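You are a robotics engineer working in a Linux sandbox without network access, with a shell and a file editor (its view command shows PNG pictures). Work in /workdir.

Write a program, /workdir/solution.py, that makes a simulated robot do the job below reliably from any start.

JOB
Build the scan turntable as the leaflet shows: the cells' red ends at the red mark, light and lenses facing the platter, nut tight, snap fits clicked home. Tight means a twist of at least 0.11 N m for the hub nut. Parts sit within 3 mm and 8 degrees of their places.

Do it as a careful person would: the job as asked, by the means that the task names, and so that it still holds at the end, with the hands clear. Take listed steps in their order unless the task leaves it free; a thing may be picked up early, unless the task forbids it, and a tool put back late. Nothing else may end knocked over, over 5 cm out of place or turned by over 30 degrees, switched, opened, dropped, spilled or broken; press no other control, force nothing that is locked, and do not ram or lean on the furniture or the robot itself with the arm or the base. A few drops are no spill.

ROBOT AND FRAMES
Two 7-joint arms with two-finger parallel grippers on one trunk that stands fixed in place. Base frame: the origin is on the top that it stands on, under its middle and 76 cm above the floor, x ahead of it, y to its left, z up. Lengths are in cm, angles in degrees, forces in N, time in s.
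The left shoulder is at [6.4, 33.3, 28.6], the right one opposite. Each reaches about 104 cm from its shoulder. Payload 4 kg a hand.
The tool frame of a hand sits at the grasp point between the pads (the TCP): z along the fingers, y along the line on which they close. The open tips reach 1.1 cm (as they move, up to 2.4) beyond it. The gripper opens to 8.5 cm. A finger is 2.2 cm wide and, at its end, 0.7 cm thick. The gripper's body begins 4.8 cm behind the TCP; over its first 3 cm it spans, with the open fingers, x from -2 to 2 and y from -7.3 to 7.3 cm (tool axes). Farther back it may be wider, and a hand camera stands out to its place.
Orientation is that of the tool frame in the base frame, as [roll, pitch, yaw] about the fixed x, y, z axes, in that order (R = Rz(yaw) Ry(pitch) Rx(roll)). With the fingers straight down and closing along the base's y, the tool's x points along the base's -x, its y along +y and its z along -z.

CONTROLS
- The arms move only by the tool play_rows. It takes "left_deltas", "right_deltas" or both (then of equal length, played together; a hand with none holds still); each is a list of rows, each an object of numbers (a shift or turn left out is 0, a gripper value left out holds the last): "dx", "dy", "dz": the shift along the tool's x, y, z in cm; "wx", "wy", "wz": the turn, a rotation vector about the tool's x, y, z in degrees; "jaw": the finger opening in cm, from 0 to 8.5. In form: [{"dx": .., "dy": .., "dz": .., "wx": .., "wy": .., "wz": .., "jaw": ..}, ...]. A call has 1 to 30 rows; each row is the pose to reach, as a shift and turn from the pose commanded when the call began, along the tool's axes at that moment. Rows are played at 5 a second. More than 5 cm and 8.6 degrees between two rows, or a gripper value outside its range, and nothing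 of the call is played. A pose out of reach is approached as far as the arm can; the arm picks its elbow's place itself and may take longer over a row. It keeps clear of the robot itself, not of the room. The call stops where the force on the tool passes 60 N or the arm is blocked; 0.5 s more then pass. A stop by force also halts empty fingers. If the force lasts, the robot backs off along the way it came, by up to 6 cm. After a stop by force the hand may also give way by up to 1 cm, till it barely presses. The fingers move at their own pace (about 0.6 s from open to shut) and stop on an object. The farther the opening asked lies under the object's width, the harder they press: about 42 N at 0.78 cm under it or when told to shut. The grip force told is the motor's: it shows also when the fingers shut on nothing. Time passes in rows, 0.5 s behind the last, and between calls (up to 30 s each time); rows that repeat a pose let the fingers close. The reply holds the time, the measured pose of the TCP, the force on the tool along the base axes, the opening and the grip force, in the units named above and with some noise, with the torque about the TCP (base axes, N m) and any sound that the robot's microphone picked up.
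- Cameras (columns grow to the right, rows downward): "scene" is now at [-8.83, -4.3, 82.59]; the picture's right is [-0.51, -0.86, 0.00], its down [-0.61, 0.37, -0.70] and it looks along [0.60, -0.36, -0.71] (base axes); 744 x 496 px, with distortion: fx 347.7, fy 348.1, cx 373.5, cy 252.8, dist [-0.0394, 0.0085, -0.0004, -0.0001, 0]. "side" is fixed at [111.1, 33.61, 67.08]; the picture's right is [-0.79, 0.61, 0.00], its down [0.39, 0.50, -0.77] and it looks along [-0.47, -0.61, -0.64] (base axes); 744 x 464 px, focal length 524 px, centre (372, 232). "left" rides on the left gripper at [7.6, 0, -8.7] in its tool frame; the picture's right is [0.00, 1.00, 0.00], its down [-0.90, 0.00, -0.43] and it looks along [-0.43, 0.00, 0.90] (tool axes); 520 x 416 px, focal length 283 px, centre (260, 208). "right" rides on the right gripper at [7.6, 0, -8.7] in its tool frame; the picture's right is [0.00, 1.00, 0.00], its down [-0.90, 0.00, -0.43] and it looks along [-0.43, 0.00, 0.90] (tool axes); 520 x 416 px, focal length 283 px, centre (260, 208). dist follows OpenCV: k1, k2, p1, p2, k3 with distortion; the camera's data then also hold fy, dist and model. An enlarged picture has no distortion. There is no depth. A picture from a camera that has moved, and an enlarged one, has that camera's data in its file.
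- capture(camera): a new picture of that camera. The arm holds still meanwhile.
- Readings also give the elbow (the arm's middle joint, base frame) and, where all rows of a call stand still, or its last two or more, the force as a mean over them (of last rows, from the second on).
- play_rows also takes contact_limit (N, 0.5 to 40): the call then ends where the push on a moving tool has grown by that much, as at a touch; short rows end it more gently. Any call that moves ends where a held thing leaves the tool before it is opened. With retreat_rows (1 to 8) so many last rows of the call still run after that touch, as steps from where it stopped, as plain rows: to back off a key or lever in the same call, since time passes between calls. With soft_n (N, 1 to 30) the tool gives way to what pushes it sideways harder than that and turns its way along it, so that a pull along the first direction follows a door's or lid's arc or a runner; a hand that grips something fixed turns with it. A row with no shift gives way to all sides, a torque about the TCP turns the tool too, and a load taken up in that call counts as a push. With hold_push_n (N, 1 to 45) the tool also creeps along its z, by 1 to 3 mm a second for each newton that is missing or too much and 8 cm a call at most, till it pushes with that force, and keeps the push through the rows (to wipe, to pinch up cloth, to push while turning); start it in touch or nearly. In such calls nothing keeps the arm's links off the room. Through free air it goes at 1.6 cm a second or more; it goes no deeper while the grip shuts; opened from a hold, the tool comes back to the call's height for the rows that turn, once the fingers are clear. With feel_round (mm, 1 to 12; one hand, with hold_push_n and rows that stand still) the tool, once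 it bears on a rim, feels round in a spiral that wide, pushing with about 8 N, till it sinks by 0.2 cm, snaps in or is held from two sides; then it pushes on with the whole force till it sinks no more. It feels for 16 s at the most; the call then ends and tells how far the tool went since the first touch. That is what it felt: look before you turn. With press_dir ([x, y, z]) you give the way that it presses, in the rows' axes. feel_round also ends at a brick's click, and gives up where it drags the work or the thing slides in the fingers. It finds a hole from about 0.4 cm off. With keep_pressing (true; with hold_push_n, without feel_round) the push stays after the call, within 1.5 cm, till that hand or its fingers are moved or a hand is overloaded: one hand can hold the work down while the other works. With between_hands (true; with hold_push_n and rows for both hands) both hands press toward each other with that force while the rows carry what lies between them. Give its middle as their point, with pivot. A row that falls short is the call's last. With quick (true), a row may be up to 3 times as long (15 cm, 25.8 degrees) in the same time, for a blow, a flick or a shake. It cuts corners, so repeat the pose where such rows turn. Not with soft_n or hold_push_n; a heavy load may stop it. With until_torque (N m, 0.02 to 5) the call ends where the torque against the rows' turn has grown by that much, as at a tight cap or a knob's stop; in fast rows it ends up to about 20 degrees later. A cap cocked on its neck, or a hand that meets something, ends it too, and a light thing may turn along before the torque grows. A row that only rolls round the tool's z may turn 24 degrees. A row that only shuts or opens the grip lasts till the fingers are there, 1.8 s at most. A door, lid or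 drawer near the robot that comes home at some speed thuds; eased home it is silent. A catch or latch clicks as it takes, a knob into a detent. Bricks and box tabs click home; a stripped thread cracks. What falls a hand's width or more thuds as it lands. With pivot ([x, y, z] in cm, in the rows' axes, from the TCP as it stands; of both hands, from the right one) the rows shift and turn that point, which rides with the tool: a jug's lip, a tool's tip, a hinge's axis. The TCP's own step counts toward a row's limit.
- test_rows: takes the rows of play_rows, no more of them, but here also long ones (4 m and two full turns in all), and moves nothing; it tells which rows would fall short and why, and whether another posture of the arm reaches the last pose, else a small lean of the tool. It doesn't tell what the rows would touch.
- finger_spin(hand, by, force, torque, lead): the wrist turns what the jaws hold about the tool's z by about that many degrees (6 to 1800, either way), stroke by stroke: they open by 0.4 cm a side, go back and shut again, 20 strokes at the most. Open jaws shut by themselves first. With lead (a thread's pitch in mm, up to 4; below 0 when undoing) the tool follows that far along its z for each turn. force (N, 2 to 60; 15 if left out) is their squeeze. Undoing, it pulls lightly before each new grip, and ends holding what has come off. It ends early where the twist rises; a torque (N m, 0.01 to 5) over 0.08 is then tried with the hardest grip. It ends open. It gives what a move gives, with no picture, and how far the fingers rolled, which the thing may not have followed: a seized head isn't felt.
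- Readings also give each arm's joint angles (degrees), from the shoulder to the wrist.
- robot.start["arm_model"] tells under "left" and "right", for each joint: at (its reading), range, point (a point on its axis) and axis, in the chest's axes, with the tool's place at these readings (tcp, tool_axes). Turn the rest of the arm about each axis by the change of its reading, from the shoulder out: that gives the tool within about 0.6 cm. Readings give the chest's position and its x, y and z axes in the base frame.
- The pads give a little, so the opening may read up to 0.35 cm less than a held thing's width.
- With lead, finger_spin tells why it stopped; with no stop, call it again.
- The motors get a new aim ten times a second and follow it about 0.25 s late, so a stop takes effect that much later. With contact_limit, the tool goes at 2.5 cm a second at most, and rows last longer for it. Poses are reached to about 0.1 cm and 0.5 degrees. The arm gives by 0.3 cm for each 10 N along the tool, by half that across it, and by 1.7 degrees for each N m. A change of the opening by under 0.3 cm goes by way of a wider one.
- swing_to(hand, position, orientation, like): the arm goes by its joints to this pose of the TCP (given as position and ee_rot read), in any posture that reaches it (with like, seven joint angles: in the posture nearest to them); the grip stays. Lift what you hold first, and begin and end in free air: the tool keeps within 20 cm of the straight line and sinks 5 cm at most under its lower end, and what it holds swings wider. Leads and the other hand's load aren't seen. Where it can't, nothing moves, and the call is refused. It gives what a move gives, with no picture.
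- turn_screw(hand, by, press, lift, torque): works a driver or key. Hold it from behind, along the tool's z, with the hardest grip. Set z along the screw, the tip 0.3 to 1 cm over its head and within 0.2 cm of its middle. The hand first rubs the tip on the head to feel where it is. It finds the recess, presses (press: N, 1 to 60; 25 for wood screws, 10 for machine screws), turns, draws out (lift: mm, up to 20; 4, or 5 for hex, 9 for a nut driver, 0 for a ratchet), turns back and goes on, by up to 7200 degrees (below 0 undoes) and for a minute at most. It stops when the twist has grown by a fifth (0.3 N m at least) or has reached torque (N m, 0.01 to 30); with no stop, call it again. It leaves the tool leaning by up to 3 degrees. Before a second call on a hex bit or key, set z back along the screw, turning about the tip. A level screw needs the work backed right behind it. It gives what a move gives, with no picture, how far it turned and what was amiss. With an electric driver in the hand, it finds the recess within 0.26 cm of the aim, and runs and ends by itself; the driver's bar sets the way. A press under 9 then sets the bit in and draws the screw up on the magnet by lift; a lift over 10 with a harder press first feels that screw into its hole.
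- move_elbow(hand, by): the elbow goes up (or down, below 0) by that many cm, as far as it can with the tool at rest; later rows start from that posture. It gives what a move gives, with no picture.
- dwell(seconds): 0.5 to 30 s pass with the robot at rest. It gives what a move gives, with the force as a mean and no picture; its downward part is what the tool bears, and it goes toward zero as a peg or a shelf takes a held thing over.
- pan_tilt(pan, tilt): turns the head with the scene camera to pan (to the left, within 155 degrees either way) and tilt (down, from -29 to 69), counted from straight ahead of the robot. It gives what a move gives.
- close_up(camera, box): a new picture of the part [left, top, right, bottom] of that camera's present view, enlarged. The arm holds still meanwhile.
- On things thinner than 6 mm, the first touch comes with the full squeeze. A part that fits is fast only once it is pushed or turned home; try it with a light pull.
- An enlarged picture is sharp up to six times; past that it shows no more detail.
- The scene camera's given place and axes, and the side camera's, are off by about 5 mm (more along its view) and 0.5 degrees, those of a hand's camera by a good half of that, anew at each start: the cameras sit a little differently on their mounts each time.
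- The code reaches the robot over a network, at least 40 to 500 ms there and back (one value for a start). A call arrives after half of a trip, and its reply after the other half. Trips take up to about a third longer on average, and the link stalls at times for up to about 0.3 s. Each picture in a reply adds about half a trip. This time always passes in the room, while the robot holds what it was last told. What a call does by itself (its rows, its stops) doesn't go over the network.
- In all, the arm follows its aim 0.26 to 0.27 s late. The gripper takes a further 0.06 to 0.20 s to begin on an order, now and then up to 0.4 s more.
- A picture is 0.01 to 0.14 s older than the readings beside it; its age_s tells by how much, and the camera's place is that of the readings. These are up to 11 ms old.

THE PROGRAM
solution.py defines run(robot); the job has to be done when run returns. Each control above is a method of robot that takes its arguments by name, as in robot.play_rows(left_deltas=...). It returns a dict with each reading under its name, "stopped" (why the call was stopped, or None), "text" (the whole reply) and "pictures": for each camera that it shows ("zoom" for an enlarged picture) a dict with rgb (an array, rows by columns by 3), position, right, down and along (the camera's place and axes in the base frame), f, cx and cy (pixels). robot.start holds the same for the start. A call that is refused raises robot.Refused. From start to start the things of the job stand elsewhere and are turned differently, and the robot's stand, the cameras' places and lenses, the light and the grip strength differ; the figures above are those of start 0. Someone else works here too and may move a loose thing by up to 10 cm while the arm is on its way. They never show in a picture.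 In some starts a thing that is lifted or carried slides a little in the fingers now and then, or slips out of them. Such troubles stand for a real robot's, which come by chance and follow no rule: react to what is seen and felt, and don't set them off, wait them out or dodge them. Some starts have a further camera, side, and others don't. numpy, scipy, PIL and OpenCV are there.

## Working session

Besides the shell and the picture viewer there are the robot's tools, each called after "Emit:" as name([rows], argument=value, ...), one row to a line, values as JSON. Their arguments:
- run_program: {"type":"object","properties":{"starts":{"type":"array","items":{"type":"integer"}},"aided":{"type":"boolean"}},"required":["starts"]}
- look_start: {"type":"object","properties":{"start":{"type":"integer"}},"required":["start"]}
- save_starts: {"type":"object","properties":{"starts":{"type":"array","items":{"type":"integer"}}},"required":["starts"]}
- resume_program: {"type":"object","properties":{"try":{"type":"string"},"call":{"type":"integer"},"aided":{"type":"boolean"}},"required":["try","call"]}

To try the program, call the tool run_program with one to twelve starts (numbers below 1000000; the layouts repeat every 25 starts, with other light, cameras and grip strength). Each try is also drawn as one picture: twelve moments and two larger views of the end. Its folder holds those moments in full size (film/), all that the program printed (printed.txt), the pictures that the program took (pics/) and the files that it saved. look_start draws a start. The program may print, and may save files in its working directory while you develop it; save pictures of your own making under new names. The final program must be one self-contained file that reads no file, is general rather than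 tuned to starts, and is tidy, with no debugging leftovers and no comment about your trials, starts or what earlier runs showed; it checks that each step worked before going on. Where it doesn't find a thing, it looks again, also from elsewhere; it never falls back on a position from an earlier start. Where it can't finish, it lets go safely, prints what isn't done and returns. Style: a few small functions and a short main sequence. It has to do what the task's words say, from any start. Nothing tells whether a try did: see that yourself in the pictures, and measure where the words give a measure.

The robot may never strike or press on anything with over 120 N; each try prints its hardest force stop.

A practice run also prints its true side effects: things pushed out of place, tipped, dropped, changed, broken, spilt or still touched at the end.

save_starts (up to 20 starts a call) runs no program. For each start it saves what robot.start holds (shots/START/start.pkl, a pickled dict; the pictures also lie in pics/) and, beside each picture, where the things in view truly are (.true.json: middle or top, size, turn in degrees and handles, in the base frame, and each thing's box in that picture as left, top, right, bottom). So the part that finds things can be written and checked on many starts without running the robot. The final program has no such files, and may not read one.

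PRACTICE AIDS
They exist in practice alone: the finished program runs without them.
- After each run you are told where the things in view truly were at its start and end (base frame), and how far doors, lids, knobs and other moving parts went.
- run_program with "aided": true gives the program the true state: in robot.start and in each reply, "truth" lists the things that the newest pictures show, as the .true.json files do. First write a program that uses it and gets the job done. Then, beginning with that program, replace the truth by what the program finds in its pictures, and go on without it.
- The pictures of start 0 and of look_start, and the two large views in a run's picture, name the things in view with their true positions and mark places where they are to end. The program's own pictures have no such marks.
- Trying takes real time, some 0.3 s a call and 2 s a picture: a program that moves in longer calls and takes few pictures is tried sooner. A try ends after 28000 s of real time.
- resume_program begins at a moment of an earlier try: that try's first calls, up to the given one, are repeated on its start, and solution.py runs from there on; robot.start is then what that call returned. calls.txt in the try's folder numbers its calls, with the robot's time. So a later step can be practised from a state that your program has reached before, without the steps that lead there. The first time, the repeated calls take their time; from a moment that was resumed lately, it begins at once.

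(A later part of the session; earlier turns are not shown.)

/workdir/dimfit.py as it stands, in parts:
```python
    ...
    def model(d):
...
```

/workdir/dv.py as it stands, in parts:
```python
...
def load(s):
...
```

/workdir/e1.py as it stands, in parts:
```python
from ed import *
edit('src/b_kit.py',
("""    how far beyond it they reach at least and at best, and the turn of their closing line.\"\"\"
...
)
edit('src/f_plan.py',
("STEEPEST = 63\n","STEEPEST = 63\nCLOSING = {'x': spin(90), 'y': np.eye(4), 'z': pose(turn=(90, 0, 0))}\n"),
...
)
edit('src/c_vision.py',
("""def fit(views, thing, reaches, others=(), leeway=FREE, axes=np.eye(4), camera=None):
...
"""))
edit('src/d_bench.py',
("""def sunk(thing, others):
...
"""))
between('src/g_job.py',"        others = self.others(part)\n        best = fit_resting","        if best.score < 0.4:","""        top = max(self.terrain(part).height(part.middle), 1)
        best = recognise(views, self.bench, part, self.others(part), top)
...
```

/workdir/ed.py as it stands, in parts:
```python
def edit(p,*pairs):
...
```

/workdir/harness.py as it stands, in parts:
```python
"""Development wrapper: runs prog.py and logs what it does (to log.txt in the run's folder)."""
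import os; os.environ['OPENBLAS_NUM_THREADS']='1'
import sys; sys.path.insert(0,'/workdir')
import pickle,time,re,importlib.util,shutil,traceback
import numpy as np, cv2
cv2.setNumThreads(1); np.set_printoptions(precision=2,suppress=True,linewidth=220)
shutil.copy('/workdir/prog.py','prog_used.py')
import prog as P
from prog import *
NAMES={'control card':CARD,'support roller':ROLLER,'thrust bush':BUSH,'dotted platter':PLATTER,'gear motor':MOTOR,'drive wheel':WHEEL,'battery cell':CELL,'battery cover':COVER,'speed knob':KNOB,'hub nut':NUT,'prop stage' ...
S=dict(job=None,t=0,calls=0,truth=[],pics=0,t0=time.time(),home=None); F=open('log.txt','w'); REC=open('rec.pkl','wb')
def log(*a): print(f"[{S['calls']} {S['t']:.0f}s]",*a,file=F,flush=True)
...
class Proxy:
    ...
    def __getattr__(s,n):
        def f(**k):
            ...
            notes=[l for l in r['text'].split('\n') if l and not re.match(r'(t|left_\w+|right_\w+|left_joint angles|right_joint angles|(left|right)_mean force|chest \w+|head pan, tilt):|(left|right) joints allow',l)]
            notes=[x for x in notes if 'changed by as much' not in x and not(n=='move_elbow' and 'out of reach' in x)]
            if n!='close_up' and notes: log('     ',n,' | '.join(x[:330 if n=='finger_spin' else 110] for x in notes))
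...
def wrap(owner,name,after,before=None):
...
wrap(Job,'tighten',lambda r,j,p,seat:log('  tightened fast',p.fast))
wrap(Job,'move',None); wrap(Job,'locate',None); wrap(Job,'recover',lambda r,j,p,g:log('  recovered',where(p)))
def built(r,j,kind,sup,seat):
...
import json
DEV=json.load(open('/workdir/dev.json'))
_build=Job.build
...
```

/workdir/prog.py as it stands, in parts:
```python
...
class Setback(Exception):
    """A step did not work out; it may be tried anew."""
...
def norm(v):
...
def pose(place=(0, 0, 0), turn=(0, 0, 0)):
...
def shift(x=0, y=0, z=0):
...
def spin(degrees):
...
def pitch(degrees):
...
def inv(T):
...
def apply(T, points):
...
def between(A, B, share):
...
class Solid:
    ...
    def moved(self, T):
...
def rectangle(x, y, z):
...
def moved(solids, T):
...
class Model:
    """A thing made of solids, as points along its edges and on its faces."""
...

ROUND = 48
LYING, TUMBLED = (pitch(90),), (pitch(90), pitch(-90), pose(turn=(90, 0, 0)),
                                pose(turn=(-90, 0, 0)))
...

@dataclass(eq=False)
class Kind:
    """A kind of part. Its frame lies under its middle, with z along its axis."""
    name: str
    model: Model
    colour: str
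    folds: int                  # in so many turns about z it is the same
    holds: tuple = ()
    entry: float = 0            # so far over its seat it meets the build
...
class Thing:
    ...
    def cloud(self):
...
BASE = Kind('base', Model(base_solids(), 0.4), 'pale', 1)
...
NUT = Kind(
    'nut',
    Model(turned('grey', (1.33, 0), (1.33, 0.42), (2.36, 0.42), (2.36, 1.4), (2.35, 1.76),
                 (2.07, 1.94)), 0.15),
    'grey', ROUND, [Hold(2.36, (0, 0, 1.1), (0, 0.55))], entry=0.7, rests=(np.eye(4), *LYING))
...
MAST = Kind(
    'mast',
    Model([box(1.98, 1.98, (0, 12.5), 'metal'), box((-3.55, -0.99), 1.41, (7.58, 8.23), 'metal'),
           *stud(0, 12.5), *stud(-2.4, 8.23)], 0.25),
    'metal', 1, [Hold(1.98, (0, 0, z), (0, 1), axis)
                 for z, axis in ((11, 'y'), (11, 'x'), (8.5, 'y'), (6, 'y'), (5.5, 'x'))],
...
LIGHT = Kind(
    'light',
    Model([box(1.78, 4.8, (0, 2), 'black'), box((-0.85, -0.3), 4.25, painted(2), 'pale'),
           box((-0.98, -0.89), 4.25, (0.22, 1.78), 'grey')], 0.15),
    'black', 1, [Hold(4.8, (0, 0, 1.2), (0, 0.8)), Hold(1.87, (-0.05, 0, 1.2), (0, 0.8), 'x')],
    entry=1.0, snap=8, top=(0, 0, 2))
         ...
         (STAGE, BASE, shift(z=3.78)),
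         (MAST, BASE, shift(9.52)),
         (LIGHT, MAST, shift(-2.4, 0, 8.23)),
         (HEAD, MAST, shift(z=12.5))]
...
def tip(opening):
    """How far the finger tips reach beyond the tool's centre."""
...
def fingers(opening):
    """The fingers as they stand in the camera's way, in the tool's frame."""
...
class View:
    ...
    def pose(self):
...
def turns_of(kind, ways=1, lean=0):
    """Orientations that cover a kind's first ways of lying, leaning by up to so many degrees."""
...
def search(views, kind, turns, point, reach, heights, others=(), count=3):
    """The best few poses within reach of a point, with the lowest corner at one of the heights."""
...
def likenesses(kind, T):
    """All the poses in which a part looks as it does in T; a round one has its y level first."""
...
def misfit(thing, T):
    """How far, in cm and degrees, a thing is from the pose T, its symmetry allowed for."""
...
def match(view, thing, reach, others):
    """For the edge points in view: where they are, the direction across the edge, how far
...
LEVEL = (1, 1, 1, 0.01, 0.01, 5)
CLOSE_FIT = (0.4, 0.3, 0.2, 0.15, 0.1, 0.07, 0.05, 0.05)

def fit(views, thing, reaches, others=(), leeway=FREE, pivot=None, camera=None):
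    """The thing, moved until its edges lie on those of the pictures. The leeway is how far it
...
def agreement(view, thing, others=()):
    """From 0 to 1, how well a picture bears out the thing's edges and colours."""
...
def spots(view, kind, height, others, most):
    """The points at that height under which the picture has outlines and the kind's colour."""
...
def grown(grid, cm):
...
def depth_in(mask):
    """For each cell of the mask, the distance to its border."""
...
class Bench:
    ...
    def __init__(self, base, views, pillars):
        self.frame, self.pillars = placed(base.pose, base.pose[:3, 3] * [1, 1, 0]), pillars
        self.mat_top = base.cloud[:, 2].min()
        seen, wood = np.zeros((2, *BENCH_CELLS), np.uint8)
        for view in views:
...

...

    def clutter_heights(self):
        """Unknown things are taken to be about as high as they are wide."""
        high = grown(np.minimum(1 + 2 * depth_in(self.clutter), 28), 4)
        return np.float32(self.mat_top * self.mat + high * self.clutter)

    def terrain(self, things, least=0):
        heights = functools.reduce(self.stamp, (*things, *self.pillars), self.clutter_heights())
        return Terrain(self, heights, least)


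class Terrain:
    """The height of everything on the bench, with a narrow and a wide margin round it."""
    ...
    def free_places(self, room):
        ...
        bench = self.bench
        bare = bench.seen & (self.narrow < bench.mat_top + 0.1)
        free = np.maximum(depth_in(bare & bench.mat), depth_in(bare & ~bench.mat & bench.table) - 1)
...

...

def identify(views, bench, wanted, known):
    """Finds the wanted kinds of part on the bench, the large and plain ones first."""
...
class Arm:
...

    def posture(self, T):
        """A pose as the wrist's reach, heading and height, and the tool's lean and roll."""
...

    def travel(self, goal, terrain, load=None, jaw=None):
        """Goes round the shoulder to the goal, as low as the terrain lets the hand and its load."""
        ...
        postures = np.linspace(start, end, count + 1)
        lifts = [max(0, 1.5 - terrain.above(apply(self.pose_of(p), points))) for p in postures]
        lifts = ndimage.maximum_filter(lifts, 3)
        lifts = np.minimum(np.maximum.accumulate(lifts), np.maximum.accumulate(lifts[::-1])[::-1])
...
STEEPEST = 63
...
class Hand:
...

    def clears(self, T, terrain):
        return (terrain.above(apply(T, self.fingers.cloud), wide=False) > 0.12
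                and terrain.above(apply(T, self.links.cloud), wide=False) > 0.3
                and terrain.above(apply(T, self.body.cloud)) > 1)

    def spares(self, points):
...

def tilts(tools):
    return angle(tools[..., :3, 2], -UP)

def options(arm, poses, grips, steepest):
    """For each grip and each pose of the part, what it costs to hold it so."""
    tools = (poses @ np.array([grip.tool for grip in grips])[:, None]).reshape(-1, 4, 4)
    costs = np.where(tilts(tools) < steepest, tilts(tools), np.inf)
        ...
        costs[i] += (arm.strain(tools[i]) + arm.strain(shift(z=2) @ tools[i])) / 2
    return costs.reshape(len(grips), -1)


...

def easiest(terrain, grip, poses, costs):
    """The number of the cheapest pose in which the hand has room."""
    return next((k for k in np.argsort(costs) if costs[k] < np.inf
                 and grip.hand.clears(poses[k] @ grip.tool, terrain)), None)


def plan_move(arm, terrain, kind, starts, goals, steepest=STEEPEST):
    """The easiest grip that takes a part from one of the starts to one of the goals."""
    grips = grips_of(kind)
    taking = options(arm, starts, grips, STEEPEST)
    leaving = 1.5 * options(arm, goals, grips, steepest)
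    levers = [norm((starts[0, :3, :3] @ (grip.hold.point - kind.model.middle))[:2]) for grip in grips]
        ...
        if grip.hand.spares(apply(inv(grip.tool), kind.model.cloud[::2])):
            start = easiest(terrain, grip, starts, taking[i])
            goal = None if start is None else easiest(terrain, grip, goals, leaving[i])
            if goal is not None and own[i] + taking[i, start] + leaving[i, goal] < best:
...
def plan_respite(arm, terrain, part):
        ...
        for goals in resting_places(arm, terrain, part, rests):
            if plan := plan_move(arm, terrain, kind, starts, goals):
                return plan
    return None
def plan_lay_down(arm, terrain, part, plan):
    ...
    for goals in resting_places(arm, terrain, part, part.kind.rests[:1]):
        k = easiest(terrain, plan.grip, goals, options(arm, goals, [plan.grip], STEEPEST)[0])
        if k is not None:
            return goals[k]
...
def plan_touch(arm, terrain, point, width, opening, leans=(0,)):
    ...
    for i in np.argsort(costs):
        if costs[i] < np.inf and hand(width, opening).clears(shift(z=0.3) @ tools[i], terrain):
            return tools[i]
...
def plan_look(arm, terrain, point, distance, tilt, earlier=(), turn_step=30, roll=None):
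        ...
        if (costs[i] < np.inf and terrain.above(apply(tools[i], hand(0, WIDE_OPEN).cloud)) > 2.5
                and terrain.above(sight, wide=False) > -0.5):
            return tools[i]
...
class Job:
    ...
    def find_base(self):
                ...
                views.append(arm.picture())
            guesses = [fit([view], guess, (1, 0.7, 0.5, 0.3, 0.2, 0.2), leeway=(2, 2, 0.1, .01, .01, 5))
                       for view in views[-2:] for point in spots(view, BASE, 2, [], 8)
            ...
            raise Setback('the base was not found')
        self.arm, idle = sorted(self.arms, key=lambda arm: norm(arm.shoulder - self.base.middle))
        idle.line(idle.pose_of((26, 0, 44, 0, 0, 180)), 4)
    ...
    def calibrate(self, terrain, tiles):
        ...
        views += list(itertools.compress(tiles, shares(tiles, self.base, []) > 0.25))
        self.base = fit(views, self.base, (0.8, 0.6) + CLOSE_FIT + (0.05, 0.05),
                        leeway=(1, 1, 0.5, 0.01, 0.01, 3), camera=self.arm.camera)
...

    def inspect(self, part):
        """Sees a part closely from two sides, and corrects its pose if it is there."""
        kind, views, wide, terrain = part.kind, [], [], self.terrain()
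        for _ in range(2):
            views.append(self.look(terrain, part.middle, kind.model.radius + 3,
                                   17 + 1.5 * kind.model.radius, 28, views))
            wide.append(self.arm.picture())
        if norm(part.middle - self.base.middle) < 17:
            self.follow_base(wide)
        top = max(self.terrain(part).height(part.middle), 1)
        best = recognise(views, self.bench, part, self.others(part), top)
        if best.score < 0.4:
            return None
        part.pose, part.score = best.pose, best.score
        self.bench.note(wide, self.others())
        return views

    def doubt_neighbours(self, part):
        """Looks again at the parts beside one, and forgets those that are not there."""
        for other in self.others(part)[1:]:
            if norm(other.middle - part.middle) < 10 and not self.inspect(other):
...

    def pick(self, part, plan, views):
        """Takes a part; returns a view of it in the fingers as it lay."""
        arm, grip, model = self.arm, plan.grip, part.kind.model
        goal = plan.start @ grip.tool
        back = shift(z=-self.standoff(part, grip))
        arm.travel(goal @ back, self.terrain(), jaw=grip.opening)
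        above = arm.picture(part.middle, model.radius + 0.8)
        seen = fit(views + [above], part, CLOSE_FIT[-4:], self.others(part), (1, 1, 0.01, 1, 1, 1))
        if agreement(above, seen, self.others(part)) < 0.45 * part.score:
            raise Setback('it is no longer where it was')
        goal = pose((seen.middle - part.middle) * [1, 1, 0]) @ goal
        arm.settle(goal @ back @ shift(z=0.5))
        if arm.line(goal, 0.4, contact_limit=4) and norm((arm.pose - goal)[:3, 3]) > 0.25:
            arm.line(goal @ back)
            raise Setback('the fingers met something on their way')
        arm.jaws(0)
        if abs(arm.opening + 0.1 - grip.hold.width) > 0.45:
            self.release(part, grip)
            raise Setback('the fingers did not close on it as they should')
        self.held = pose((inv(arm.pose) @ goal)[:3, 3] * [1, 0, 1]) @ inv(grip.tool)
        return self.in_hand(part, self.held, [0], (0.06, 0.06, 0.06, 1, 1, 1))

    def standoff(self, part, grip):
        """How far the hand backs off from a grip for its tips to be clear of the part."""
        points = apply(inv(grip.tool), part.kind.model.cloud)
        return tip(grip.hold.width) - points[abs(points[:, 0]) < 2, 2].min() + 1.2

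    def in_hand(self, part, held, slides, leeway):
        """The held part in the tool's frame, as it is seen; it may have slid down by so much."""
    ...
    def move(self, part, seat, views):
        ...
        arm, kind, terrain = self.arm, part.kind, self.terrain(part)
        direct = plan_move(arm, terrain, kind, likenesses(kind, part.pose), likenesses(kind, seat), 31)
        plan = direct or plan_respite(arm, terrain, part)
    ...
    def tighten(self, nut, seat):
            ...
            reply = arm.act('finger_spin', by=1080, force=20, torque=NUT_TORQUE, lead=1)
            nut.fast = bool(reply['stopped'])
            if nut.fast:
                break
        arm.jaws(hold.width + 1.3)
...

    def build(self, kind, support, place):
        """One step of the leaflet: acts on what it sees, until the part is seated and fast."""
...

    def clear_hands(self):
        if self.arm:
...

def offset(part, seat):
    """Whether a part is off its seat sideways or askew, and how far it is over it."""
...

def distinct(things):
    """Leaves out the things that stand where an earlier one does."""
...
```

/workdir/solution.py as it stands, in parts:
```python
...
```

```bash
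cd /workdir && cat > e2.py <<'E'
from ed import *
edit('src/b_kit.py',
("(MAST, BASE, shift(9.52))","(MAST, BASE, shift(9.48))"),
("(LIGHT, MAST, shift(-2.4, 0, 8.23))","(LIGHT, MAST, shift(-2.52, 0, 8.23))"),
("ROUND = 48\n","MAT_TOP = 0.9\nROUND = 48\n"),
("""@dataclass(eq=False)
class Thing:
    kind: Kind
    pose: np.ndarray
    score: float = 0
    fast: bool = False          # it has clicked home, or is tight
""","""@dataclass(eq=False)
class Thing:
    kind: Kind
    pose: np.ndarray
    score: float = 0
    fast: bool = False          # it has clicked home, or is tight
    missed: tuple = ()          # the poses of the tool that failed to take it
"""))
s=open('src/d_bench.py').read()
s=s.replace("        self.mat_top = base.cloud[:, 2].min()\n","").replace("self.mat_top","MAT_TOP").replace("bench.mat_top","MAT_TOP")
open('src/d_bench.py','w').write(s)
between('src/d_bench.py',"    def clutter_heights","    def terrain",'''    def clutter_heights(self):
        """Unknown things are taken to be about as high as they are wide. Bulky ones, such as
        the leaflet's stand, are taken to rise steeply away from the mat."""
        high = grown(1 + 2 * depth_in(self.clutter), 4) * self.clutter
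        bulky, away = self.bulky(), depth_in(~self.mat)
        if bulky.any():
            stand = bulky | ~self.seen & (grown(np.uint8(bulky), 8) > 0)
            high = np.maximum(high, stand * (1 + 1.7 * (away - away[bulky].min())))
        return np.float32(MAT_TOP * self.mat + np.minimum(high, 28))

''')
edit('src/e_arm.py',
("""    def posture(self, T):""","""    def headroom(self, T, terrain):
        \"\"\"By how much the upper arm and the forearm clear the terrain.\"\"\"
        heading, lean = self.joints(T)[1][:2]
        elbow = self.shoulder + UPPER_ARM * (spin(self.sign * heading) @ pitch(lean))[:3, 2]
        axes = np.vstack([np.linspace(elbow, self.shoulder, 9)[:6],
                          np.linspace(elbow, apply(T, (0, 0, -HAND)), 8)])
        return terrain.above(np.vstack([axes + corner for corner in rectangle(8, 8, -4.5)]))

    def posture(self, T):"""),
("""        lifts = [max(0, 1.5 - terrain.above(apply(self.pose_of(p), points))) for p in postures]
""","""        lifts = [self.lift(posture, points, terrain) for posture in postures]
"""),
("""    def travel(self""","""    def lift(self, posture, points, terrain):
        \"\"\"How far a posture has to be raised for the arm and these points of the tool to pass.\"\"\"
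        lift = max(0, 1.5 - terrain.above(apply(self.pose_of(posture), points)))
        while self.headroom(self.pose_of(posture, lift), terrain) < 0 and lift < 25:
            lift += 1
        return lift

    def travel(self"""))
edit('src/f_plan.py',
("""    def clears(self, T, terrain):
        return (terrain.above(apply(T, self.fingers.cloud), wide=False) > 0.12
                and terrain.above(apply(T, self.links.cloud), wide=False) > 0.3
                and terrain.above(apply(T, self.body.cloud)) > 1)
""","""    def clears(self, arm, T, terrain):
        return (terrain.above(apply(T, self.fingers.cloud), wide=False) > 0.12
                and terrain.above(apply(T, self.links.cloud), wide=False) > 0.3
                and terrain.above(apply(T, self.body.cloud)) > 1 and arm.headroom(T, terrain) > 0)
"""),
("def easiest(terrain, grip, poses, costs):","def easiest(arm, terrain, grip, poses, costs):"),
("grip.hand.clears(poses[k] @ grip.tool, terrain)","grip.hand.clears(arm, poses[k] @ grip.tool, terrain)"),
("easiest(terrain, grip, starts, taking[i])","easiest(arm, terrain, grip, starts, taking[i])"),
("easiest(terrain, grip, goals, leaving[i])","easiest(arm, terrain, grip, goals, leaving[i])"),
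("        k = easiest(terrain, plan.grip, goals, options(arm, goals, [plan.grip], STEEPEST)[0])\n","        k = easiest(arm, terrain, plan.grip, goals, options(arm, goals, [plan.grip], STEEPEST)[0])\n"),
(".clears(shift(z=0.3) @ tools[i], terrain)",".clears(arm, shift(z=0.3) @ tools[i], terrain)"),
("                and terrain.above(sight, wide=False) > -0.5):","                and terrain.above(sight, wide=False) > -0.5 and arm.headroom(tools[i], terrain) > 0):"),
("""def options(arm, poses, grips, steepest):
    \"\"\"For each grip and each pose of the part, what it costs to hold it so.\"\"\"
""","""def options(arm, poses, grips, steepest, missed=()):
    \"\"\"For each grip and each pose of the part, what it costs to hold it so.\"\"\"
"""),
("""    return costs.reshape(len(grips), -1)
""","""    for tool in missed:
        alike = abs(tools[:, :3, 1] @ tool[:3, 1]) * (tools[:, :3, 2] @ tool[:3, 2])
        costs += 40 * (alike > 0.96) * (norm((tools - tool)[:, :3, 3]) < 0.45)
    return costs.reshape(len(grips), -1)
"""),
("""def plan_move(arm, terrain, kind, starts, goals, steepest=STEEPEST):
    \"\"\"The easiest grip that takes a part from one of the starts to one of the goals.\"\"\"
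    grips = grips_of(kind)
    taking = options(arm, starts, grips, STEEPEST)
""","""def plan_move(arm, terrain, part, starts, goals, steepest=STEEPEST):
    \"\"\"The easiest grip that takes a part from one of the starts to one of the goals.\"\"\"
    kind, grips = part.kind, grips_of(part.kind)
    taking = options(arm, starts, grips, STEEPEST, part.missed)
"""),
("plan_move(arm, terrain, kind, starts, goals):\n                return plan","plan_move(arm, terrain, part, starts, goals):\n                return plan"),
)
between('src/g_job.py',"            guesses = [fit([view], guess, (1, 0.7","        self.arm, idle =",'''            if base := spot_base(views[-2:], BASE):
                break
        else:
            raise Setback('the base was not found')
        self.base = base
''')
edit('src/d_bench.py',("def identify(",'''def spot_base(views, kind):
    """The base, as one of the views shows it, or None."""
    guesses = [fit([view], guess, (1, 0.7, 0.5, 0.3, 0.2, 0.2), leeway=FLAT)
               for view in views for point in spots(view, BASE, 2, [], 8)
               for guess in search([view], kind, turns_of(BASE), point, 8, [MAT_TOP], count=1)]
    return max((guess for guess in guesses if guess.score > 0.42), key=merit, default=None)


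def identify('''))
edit('src/c_vision.py',("CLOSE_FIT = ","FLAT = (1, 1, 0.001, 0.01, 0.01, 3)\nCLOSE_FIT = "))
between('src/g_job.py',"        self.base = fit(views, self.base, (0.8","    def inspect",'''        for _ in range(2):
            self.base = fit(views, self.base, (0.8, 0.6) + CLOSE_FIT, [], FLAT, camera=self.arm.camera)
        if self.base.score < 0.45:
            raise Setback('the base does not look as it should')

    def follow_base(self, views):
        """Corrects the pose of the base, which may have been shifted."""
        views = list(itertools.compress(views, shares(views, self.base, self.loose) > 0.2))
        seen = fit(views, self.base, CLOSE_FIT, self.loose, FLAT) if views else self.base
        if seen.score < 0.42:
            terrain = self.bench.terrain(self.others(), 2 * TALLEST_PART)
            views = self.overview(terrain, apply(self.base.pose, [(-8, 0, 1), (2, 0, 1)]))
            seen = fit(views, spot_base(views, self.base.kind) or seen, CLOSE_FIT, self.loose, FLAT)
        if seen.score > 0.42:
            self.base = seen

''')
between('src/g_job.py',"    def pick(","    def standoff",'''    def pick(self, part, plan, views):
        """Takes a part; returns it as the camera sees it in the fingers."""
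        arm, grip = self.arm, plan.grip
        goal = plan.start @ grip.tool
        arm.travel(goal @ shift(z=-standoff(part, grip)), self.terrain(), jaw=grip.opening)
        above = arm.picture(part.middle, part.kind.model.radius + 0.8)
        seen = fit(views + [above], part, CLOSE_FIT[-4:], self.others(part), (1, 1, 0.01, 1, 1, 1))
        if agreement(above, seen, self.others(part)) < 0.45 * part.score:
            raise Setback('it is no longer where it was')
        self.grasp(part, grip, pose((seen.middle - part.middle) * [1, 1, 0]) @ goal)
        return self.in_hand(part, self.held, [0], (0.06, 0.06, 0.06, 1, 1, 1))

    def grasp(self, part, grip, goal):
        """Lowers the open fingers round a part, and shuts them."""
        arm, back = self.arm, shift(z=-standoff(part, grip))
        arm.settle(goal @ back @ shift(z=0.5))
        blocked = arm.line(goal, 0.4, contact_limit=4) and norm((arm.pose - goal)[:3, 3]) > 0.25
        if not blocked:
            arm.jaws(0)
        if blocked or abs(arm.opening + 0.1 - grip.hold.width) > 0.45:
            self.release(part, grip)
            part.missed += (goal,)
            raise Setback('the fingers did not get hold of it')
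        self.held = pose((inv(arm.pose) @ goal)[:3, 3] * [1, 0, 1]) @ inv(grip.tool)

''')
between('src/g_job.py',"    def standoff","    def in_hand","")
edit('src/f_plan.py',("def tilts(",'''def standoff(part, grip):
    """How far the hand backs off from a grip for its tips to be clear of the part."""
    points = apply(inv(grip.tool), part.kind.model.cloud)
    return tip(grip.hold.width) - points[abs(points[:, 0]) < 2, 2].min() + 1.2


def tilts('''))
edit('src/g_job.py',
("self.standoff(part, grip)","standoff(part, grip)"),
("plan_move(arm, terrain, kind, likenesses(kind, part.pose), likenesses(kind, seat), 31)","plan_move(arm, terrain, part, likenesses(kind, part.pose), likenesses(kind, seat), 31)"),
("            nut.fast = bool(reply['stopped'])\n            if nut.fast:\n","            nut.fast = 'torque asked' in (reply['stopped'] or '')\n            if reply['stopped']:\n"),
)
between('src/g_job.py',"    def build(","    def clear_hands",'''    def refasten(self, fitted):
        """Grips a fitted part whose snap fit has let go, and pushes it home again."""
        arm, part = self.arm, Thing(fitted.kind, self.base.pose @ fitted.pose)
        rest = assembly(self.base.pose, [thing for thing in self.fitted if thing is not fitted])
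        poses = likenesses(part.kind, part.pose)
        if plan := plan_move(arm, self.bench.terrain([rest, *self.loose]), part, poses, poses):
            goal, mark = plan.start @ plan.grip.tool, len(arm.heard)
            arm.travel(goal @ shift(z=-3 - standoff(part, plan.grip)), self.terrain(),
                       jaw=plan.grip.opening)
            self.grasp(part, plan.grip, goal)
            self.click(part.kind, mark)
            self.release(part, plan.grip)

    def build(self, kind, support, place):
        """One step of the leaflet: acts on what it sees, until the part is seated and fast."""
        bearer = next((thing for thing in self.fitted if thing.kind is support), None)
        part = max((thing for thing in self.loose if thing.kind is kind),
                   key=lambda thing: thing.score, default=Thing(kind, shift(z=-50)))
        self.loose += [part] * (part not in self.loose)
        mark, pressed = len(self.arm.heard), 0
        for _ in range(12):
            try:
                views = self.locate(part)
                seat = self.base.pose @ (bearer.pose @ place if bearer else place)
                over = height_over(part, seat)
                if over > 0.7 or pressed == 2 or over > 0.3 and not kind.snap:
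                    pressed = 0
                    self.move(part, seat, views)
                elif kind is NUT and not (part.fast and over < -0.35):
                    self.tighten(part, seat)
                elif kind.snap and not (part.fast and over < 0.3):
                    pressed += 1
                    self.press(part)
                else:
                    break
            except Lost:
                raise
            except Setback as setback:
                print(f'{kind.name}: {setback}; trying again')
        else:
            raise Setback(f'the {kind.name} could not be fitted')
        self.loose.remove(part)
        self.fitted.append(Thing(kind, inv(self.base.pose) @ part.pose))
        self.base = assembly(self.base.pose, self.fitted)
        if bearer and bearer.kind.snap and 'pop' in self.arm.heard[mark:]:
            self.refasten(bearer)

''')
between('src/g_job.py',"def offset(","def distinct",'''def assembly(T, fitted):
    """The base in the pose T, as one thing with the parts that are fitted to it."""
    solids = [solid for part in fitted for solid in moved(part.kind.model.solids, part.pose)]
    return Thing(replace(BASE, model=Model(BASE.model.solids + solids, 0.4)), T, 1)


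def height_over(part, seat):
    """How far a part is over its seat; infinite if it is beside it or askew."""
    step = part.middle - apply(seat, part.kind.model.middle)
    there = norm(step[:2]) < 0.45 and misfit(part, seat)[1] < (15 if part.fast else 8)
    return step[2] if there and step[2] > -0.9 else np.inf


''')
edit('harness.py',("wrap(Job,'move',None)","wrap(Job,'refasten',lambda r,j,p:log('  refastened',j.arm.heard[-3:])); wrap(Job,'move',None)"),
("notes=[x for x in notes if 'changed by as much' not in x","notes=[x for x in notes if not re.match('hardest press|stops so far',x) and 'changed by as much' not in x"))
E
python e2.py && python build.py && python -m pyflakes prog.py; cat t10.py
```

```text
1778 lines
from dv import *
class R: start=pickle.load(open('/workdir/shots/2/start.pkl','rb'))
KIND={k.name:k for k,_,_ in STEPS}
ims=[];lab=[]
for s in map(int,sys.argv[1:]):
    V,B=load(s); cam=V[2].camera; V=[v for v in V if v.camera is cam]
    Bp,cam.mount,cam.cast,found=pickle.load(open(f'data/found{s}.pkl','rb')); j=Job(R); j.base=Thing(BASE,Bp); j.arm=j.arms[int(B[0,0]>0)]; j.arm.camera=cam
    j.map_bench(V); j.loose=[Thing(KIND[n],p,sc) for n,p,sc in found]
    for t in j.loose:
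        if upset(t.kind,t.pose)<9 and t.cloud[:,2].min()<j.bench.floor(t.middle)+.4 and np.ptp(j.bench.floor(t.cloud))==0:
            z=t.pose[:3,2]; t.pose=pose(t.middle)@pose(turn=swing(z,UP if t.kind.rests[0][2,2]>.5 else z*[1,1,0]))@pose(-t.middle)@t.pose
            t.pose=shift(z=j.bench.floor(t.middle)+(.1 if t.kind is ROLLER else .3*(t.kind is CELL and abs(apply(inv(Bp),t.middle)[1]+12)<.4))-t.cloud[:,2].min())@t.pose
    for t in j.loose: t.pose=shift(z=max(0,(j.bench.floor(t.cloud)-t.cloud[:,2]).max()-.1))@t.pose
    j.bench.clutter[:]=False; j.bench.note(V,j.others()); out=[]; t0=time.time()
    for kind,sup,seat in STEPS:
        seat=next((q for k,_,q in STEPS if k is sup),np.eye(4))@seat
        p=next((t for t in j.loose if t.kind is kind),None)
        if p is None: out.append('MISSING'); continue
        seat=Bp@seat; o=kind.name.split()[-1][:4]
        for k in range(3):
            T=j.terrain(p)
            try: plan_look(j.arm,j.terrain(),p.middle,17+1.5*kind.model.radius,28)
            except Setback: o+=' NOLOOK'
            d=plan_move(j.arm,T,kind,likenesses(kind,p.pose),likenesses(kind,seat),31)
            pl=d or plan_respite(j.arm,T,p)
            if not pl:
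                o+=' FAIL'; r,c=j.bench.cells(p.middle); H=j.bench.stamp(T.narrow.copy()*0,p)>0
                im=cv2.applyColorMap(np.uint8(np.sqrt(T.narrow/28).clip(0,1)*255),cv2.COLORMAP_TURBO)[...,::-1].copy(); im[cv2.dilate(np.uint8(H),np.ones((3,3)))>H]=255
                ims.append(cv2.resize(cv2.getRectSubPix(im,(160,160),(int(c),int(r)))[::-1],(240,240),interpolation=0)); lab.append(f'{s} {o} {norm((p.middle-j.arm.shoulder)[:2]):.0f}')
                v=min(V[1:],key=lambda v:norm(v.project(p.middle)-[260,208])); px=v.project(j.bench.places(*np.mgrid[r-80:r+80:240j,c-80:c+80:240j])); ims.append(sample(v.rgb,px)[::-1]); lab.append(f'z{p.cloud[:,2].min():.2f} u{upset(kind,p.pose):.0f}')
                break
            g=pl.grip; o+=f"{'' if d else '*'}({tilts(pl.start@g.tool):.0f},{tilts(pl.goal@g.tool):.0f}{f',c{g.cost:.0f}' if g.cost else ''})"; p.pose=pl.goal
            if d: break
        p.pose=seat if kind is not NUT else shift(z=-.65)@seat; j.add_to_base(p); out.append(o)
    print(s,f'{time.time()-t0:.0f}s',' '.join(out))
if ims: mosaic(ims,6,f'pics/f{sys.argv[1]}.png',1,lab)
python3.13: No module named pyflakes
```

```bash
cd /workdir && sed -i 's/plan_move(j.arm,T,kind,/plan_move(j.arm,T,p,/; s/j.add_to_base(p)/j.loose.remove(p); j.fitted.append(Thing(kind,inv(Bp)@p.pose)); j.base=assembly(Bp,j.fitted)/' t10.py && (python t10.py 2 3 4 5 6 8 10 > o1.txt 2>&1 & python t10.py 13 14 16 17 21 22 23 > o2.txt 2>&1; wait); cat o1.txt o2.txt | sed 's/(0,0)//g'
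```

```text
2 4s card cell(8,0,c24) cell cove knob(14,10) moto whee bush(25,10,c10) roll roll roll plat nut(1,10) stag(10,10) mast(10,10) ligh(26,20,c22) head(30,30,c10)
3 4s card(1,0) cell cell(4,0) cove(20,20,c10) knob moto whee(11,10,c10) bush(23,10,c10) roll(0,8) roll roll plat nut stag(12,0) mast ligh*(28,30,c10)(0,0,c12) head(20,20)
4 3s card cell cell cove(10,10,c22) knob moto(17,0) whee bush(0,0,c10) roll roll roll plat nut stag(10,10,c12) mast(10,10) ligh*(30,30,c10)(0,0,c12) head(28,20)
5 4s card(1,0) cell(20,20,c22) cell cove*(15,20,c10) knob(34,0) moto whee(10,10,c10) bush roll roll roll(8,0) plat nut stag(10,10) mast*(40,40) ligh*(34,40,c12)(0,0,c12) head(18,20)
6 3s card(20,20,c10) cell cell(8,0,c10) cove knob moto(30,30,c22) whee(19,10) bush roll roll(8,0) roll plat nut(11,10) stag(20,20) mast(20,20) ligh(0,0,c12) head(0,0,c12)
8 4s card(29,30,c22) cell cell cove knob(2,0) moto(10,10,c10) whee(23,30,c24) bush(28,10,c10) roll roll(7,0) roll plat nut(13,0) stag mast*(39,50) ligh(21,10) head(8,10)
10 4s card cell cell(4,0) cove(20,20,c10) knob(56,30,c42) moto whee bush(10,10,c22) roll roll roll plat nut(3,10) stag(10,10,c12) mast(20,20,c12) ligh*(40,40,c10)(0,0,c22) head(28,0)
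13 5s card cell cell(3,0) cove(31,30,c10) knob moto(16,10,c10) whee bush(0,0,c10) roll roll roll plat nut stag*(50,50) mast(10,10) ligh*(30,30,c10)*(0,0,c12) head*(50,50)
14 4s card(1,0) cell cell(8,0,c44) cove(19,20,c10) knob moto whee bush(0,0,c10) roll roll roll plat(1,0) nut stag*(49,60) mast*(50,50)(10,10) ligh(20,20,c22) head
16 3s card*(20,20,c10) cell cell cove knob moto(10,10,c10) whee bush(10,10,c10) roll roll(7,0) roll plat(10,10) nut stag(3,10) mast ligh(3,10) head(9,0)
17 7s card cell(7,0,c24) cell cove(30,30,c10) knob(9,10,c10) moto whee(3,0) bush(2,0,c10) roll roll roll plat nut(16,0) stag(20,20) mast*(51,50,c22)*(30,60,c22)(10,10) ligh*(30,30,c10)*(0,0,c12) head*(50,50)
21 3s card*(22,40,c12) cell cell cove knob(1,0) moto whee(24,10) bush(16,0,c22) roll(8,0) roll roll plat nut(0,0,c10) stag(10,10) mast ligh(0,0,c12) head
22 4s card*(9,10,c12) cell cell cove(5,0) knob(1,0) moto(9,10,c10) whee(13,10,c10) bush(9,10,c12) roll roll(7,0) roll(14,0) plat nut(0,0,c10) stag(0,0,c22) mast(20,20,c10) ligh(0,0,c12) head(5,0)
23 5s card(1,0) cell cell cove(30,30,c22) knob(1,0) moto(5,0) whee(35,0) bush(17,30,c22) roll roll roll plat nut(17,0) stag mast(20,20,c12) ligh*(30,30,c26)(0,0,c12) head(17,20,c12)
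```

```bash
cd /workdir && cat > build.py <<'E'
import glob,sys,re
src='\n\n'.join(open(f).read().rstrip('\n')+'\n' for f in sorted(glob.glob('/workdir/src/[a-z]_*.py')))
open('/workdir/prog.py','w').write(src)
if 'final' in sys.argv: open('/workdir/solution.py','w').write(src)
else:
    h=open('/workdir/harness.py').read()
    h=h.replace("shutil.copy('/workdir/prog.py','prog_used.py')\nimport prog as P\nfrom prog import *\n","_run=run\n").replace('P.run(','_run(').replace("json.load(open('/workdir/dev.json'))",open('/workdir/dev.json').read().strip()).replace("import sys; sys.path.insert(0,'/workdir')\n",'')
    open('/workdir/solution.py','w').write("import os; os.environ['OPENBLAS_NUM_THREADS']='1'\n"+src+'\n\n'+h)
print(len(src.splitlines()),'lines')
E
echo '{}' > dev.json; python build.py; mkdir -p /tmp/x && cd /tmp/x && python -c "import sys; sys.path.insert(0,'/workdir'); import solution; print('ok')"; cp /workdir/prog.py /workdir/prog_027.py
```

```text
1778 lines
ok
```

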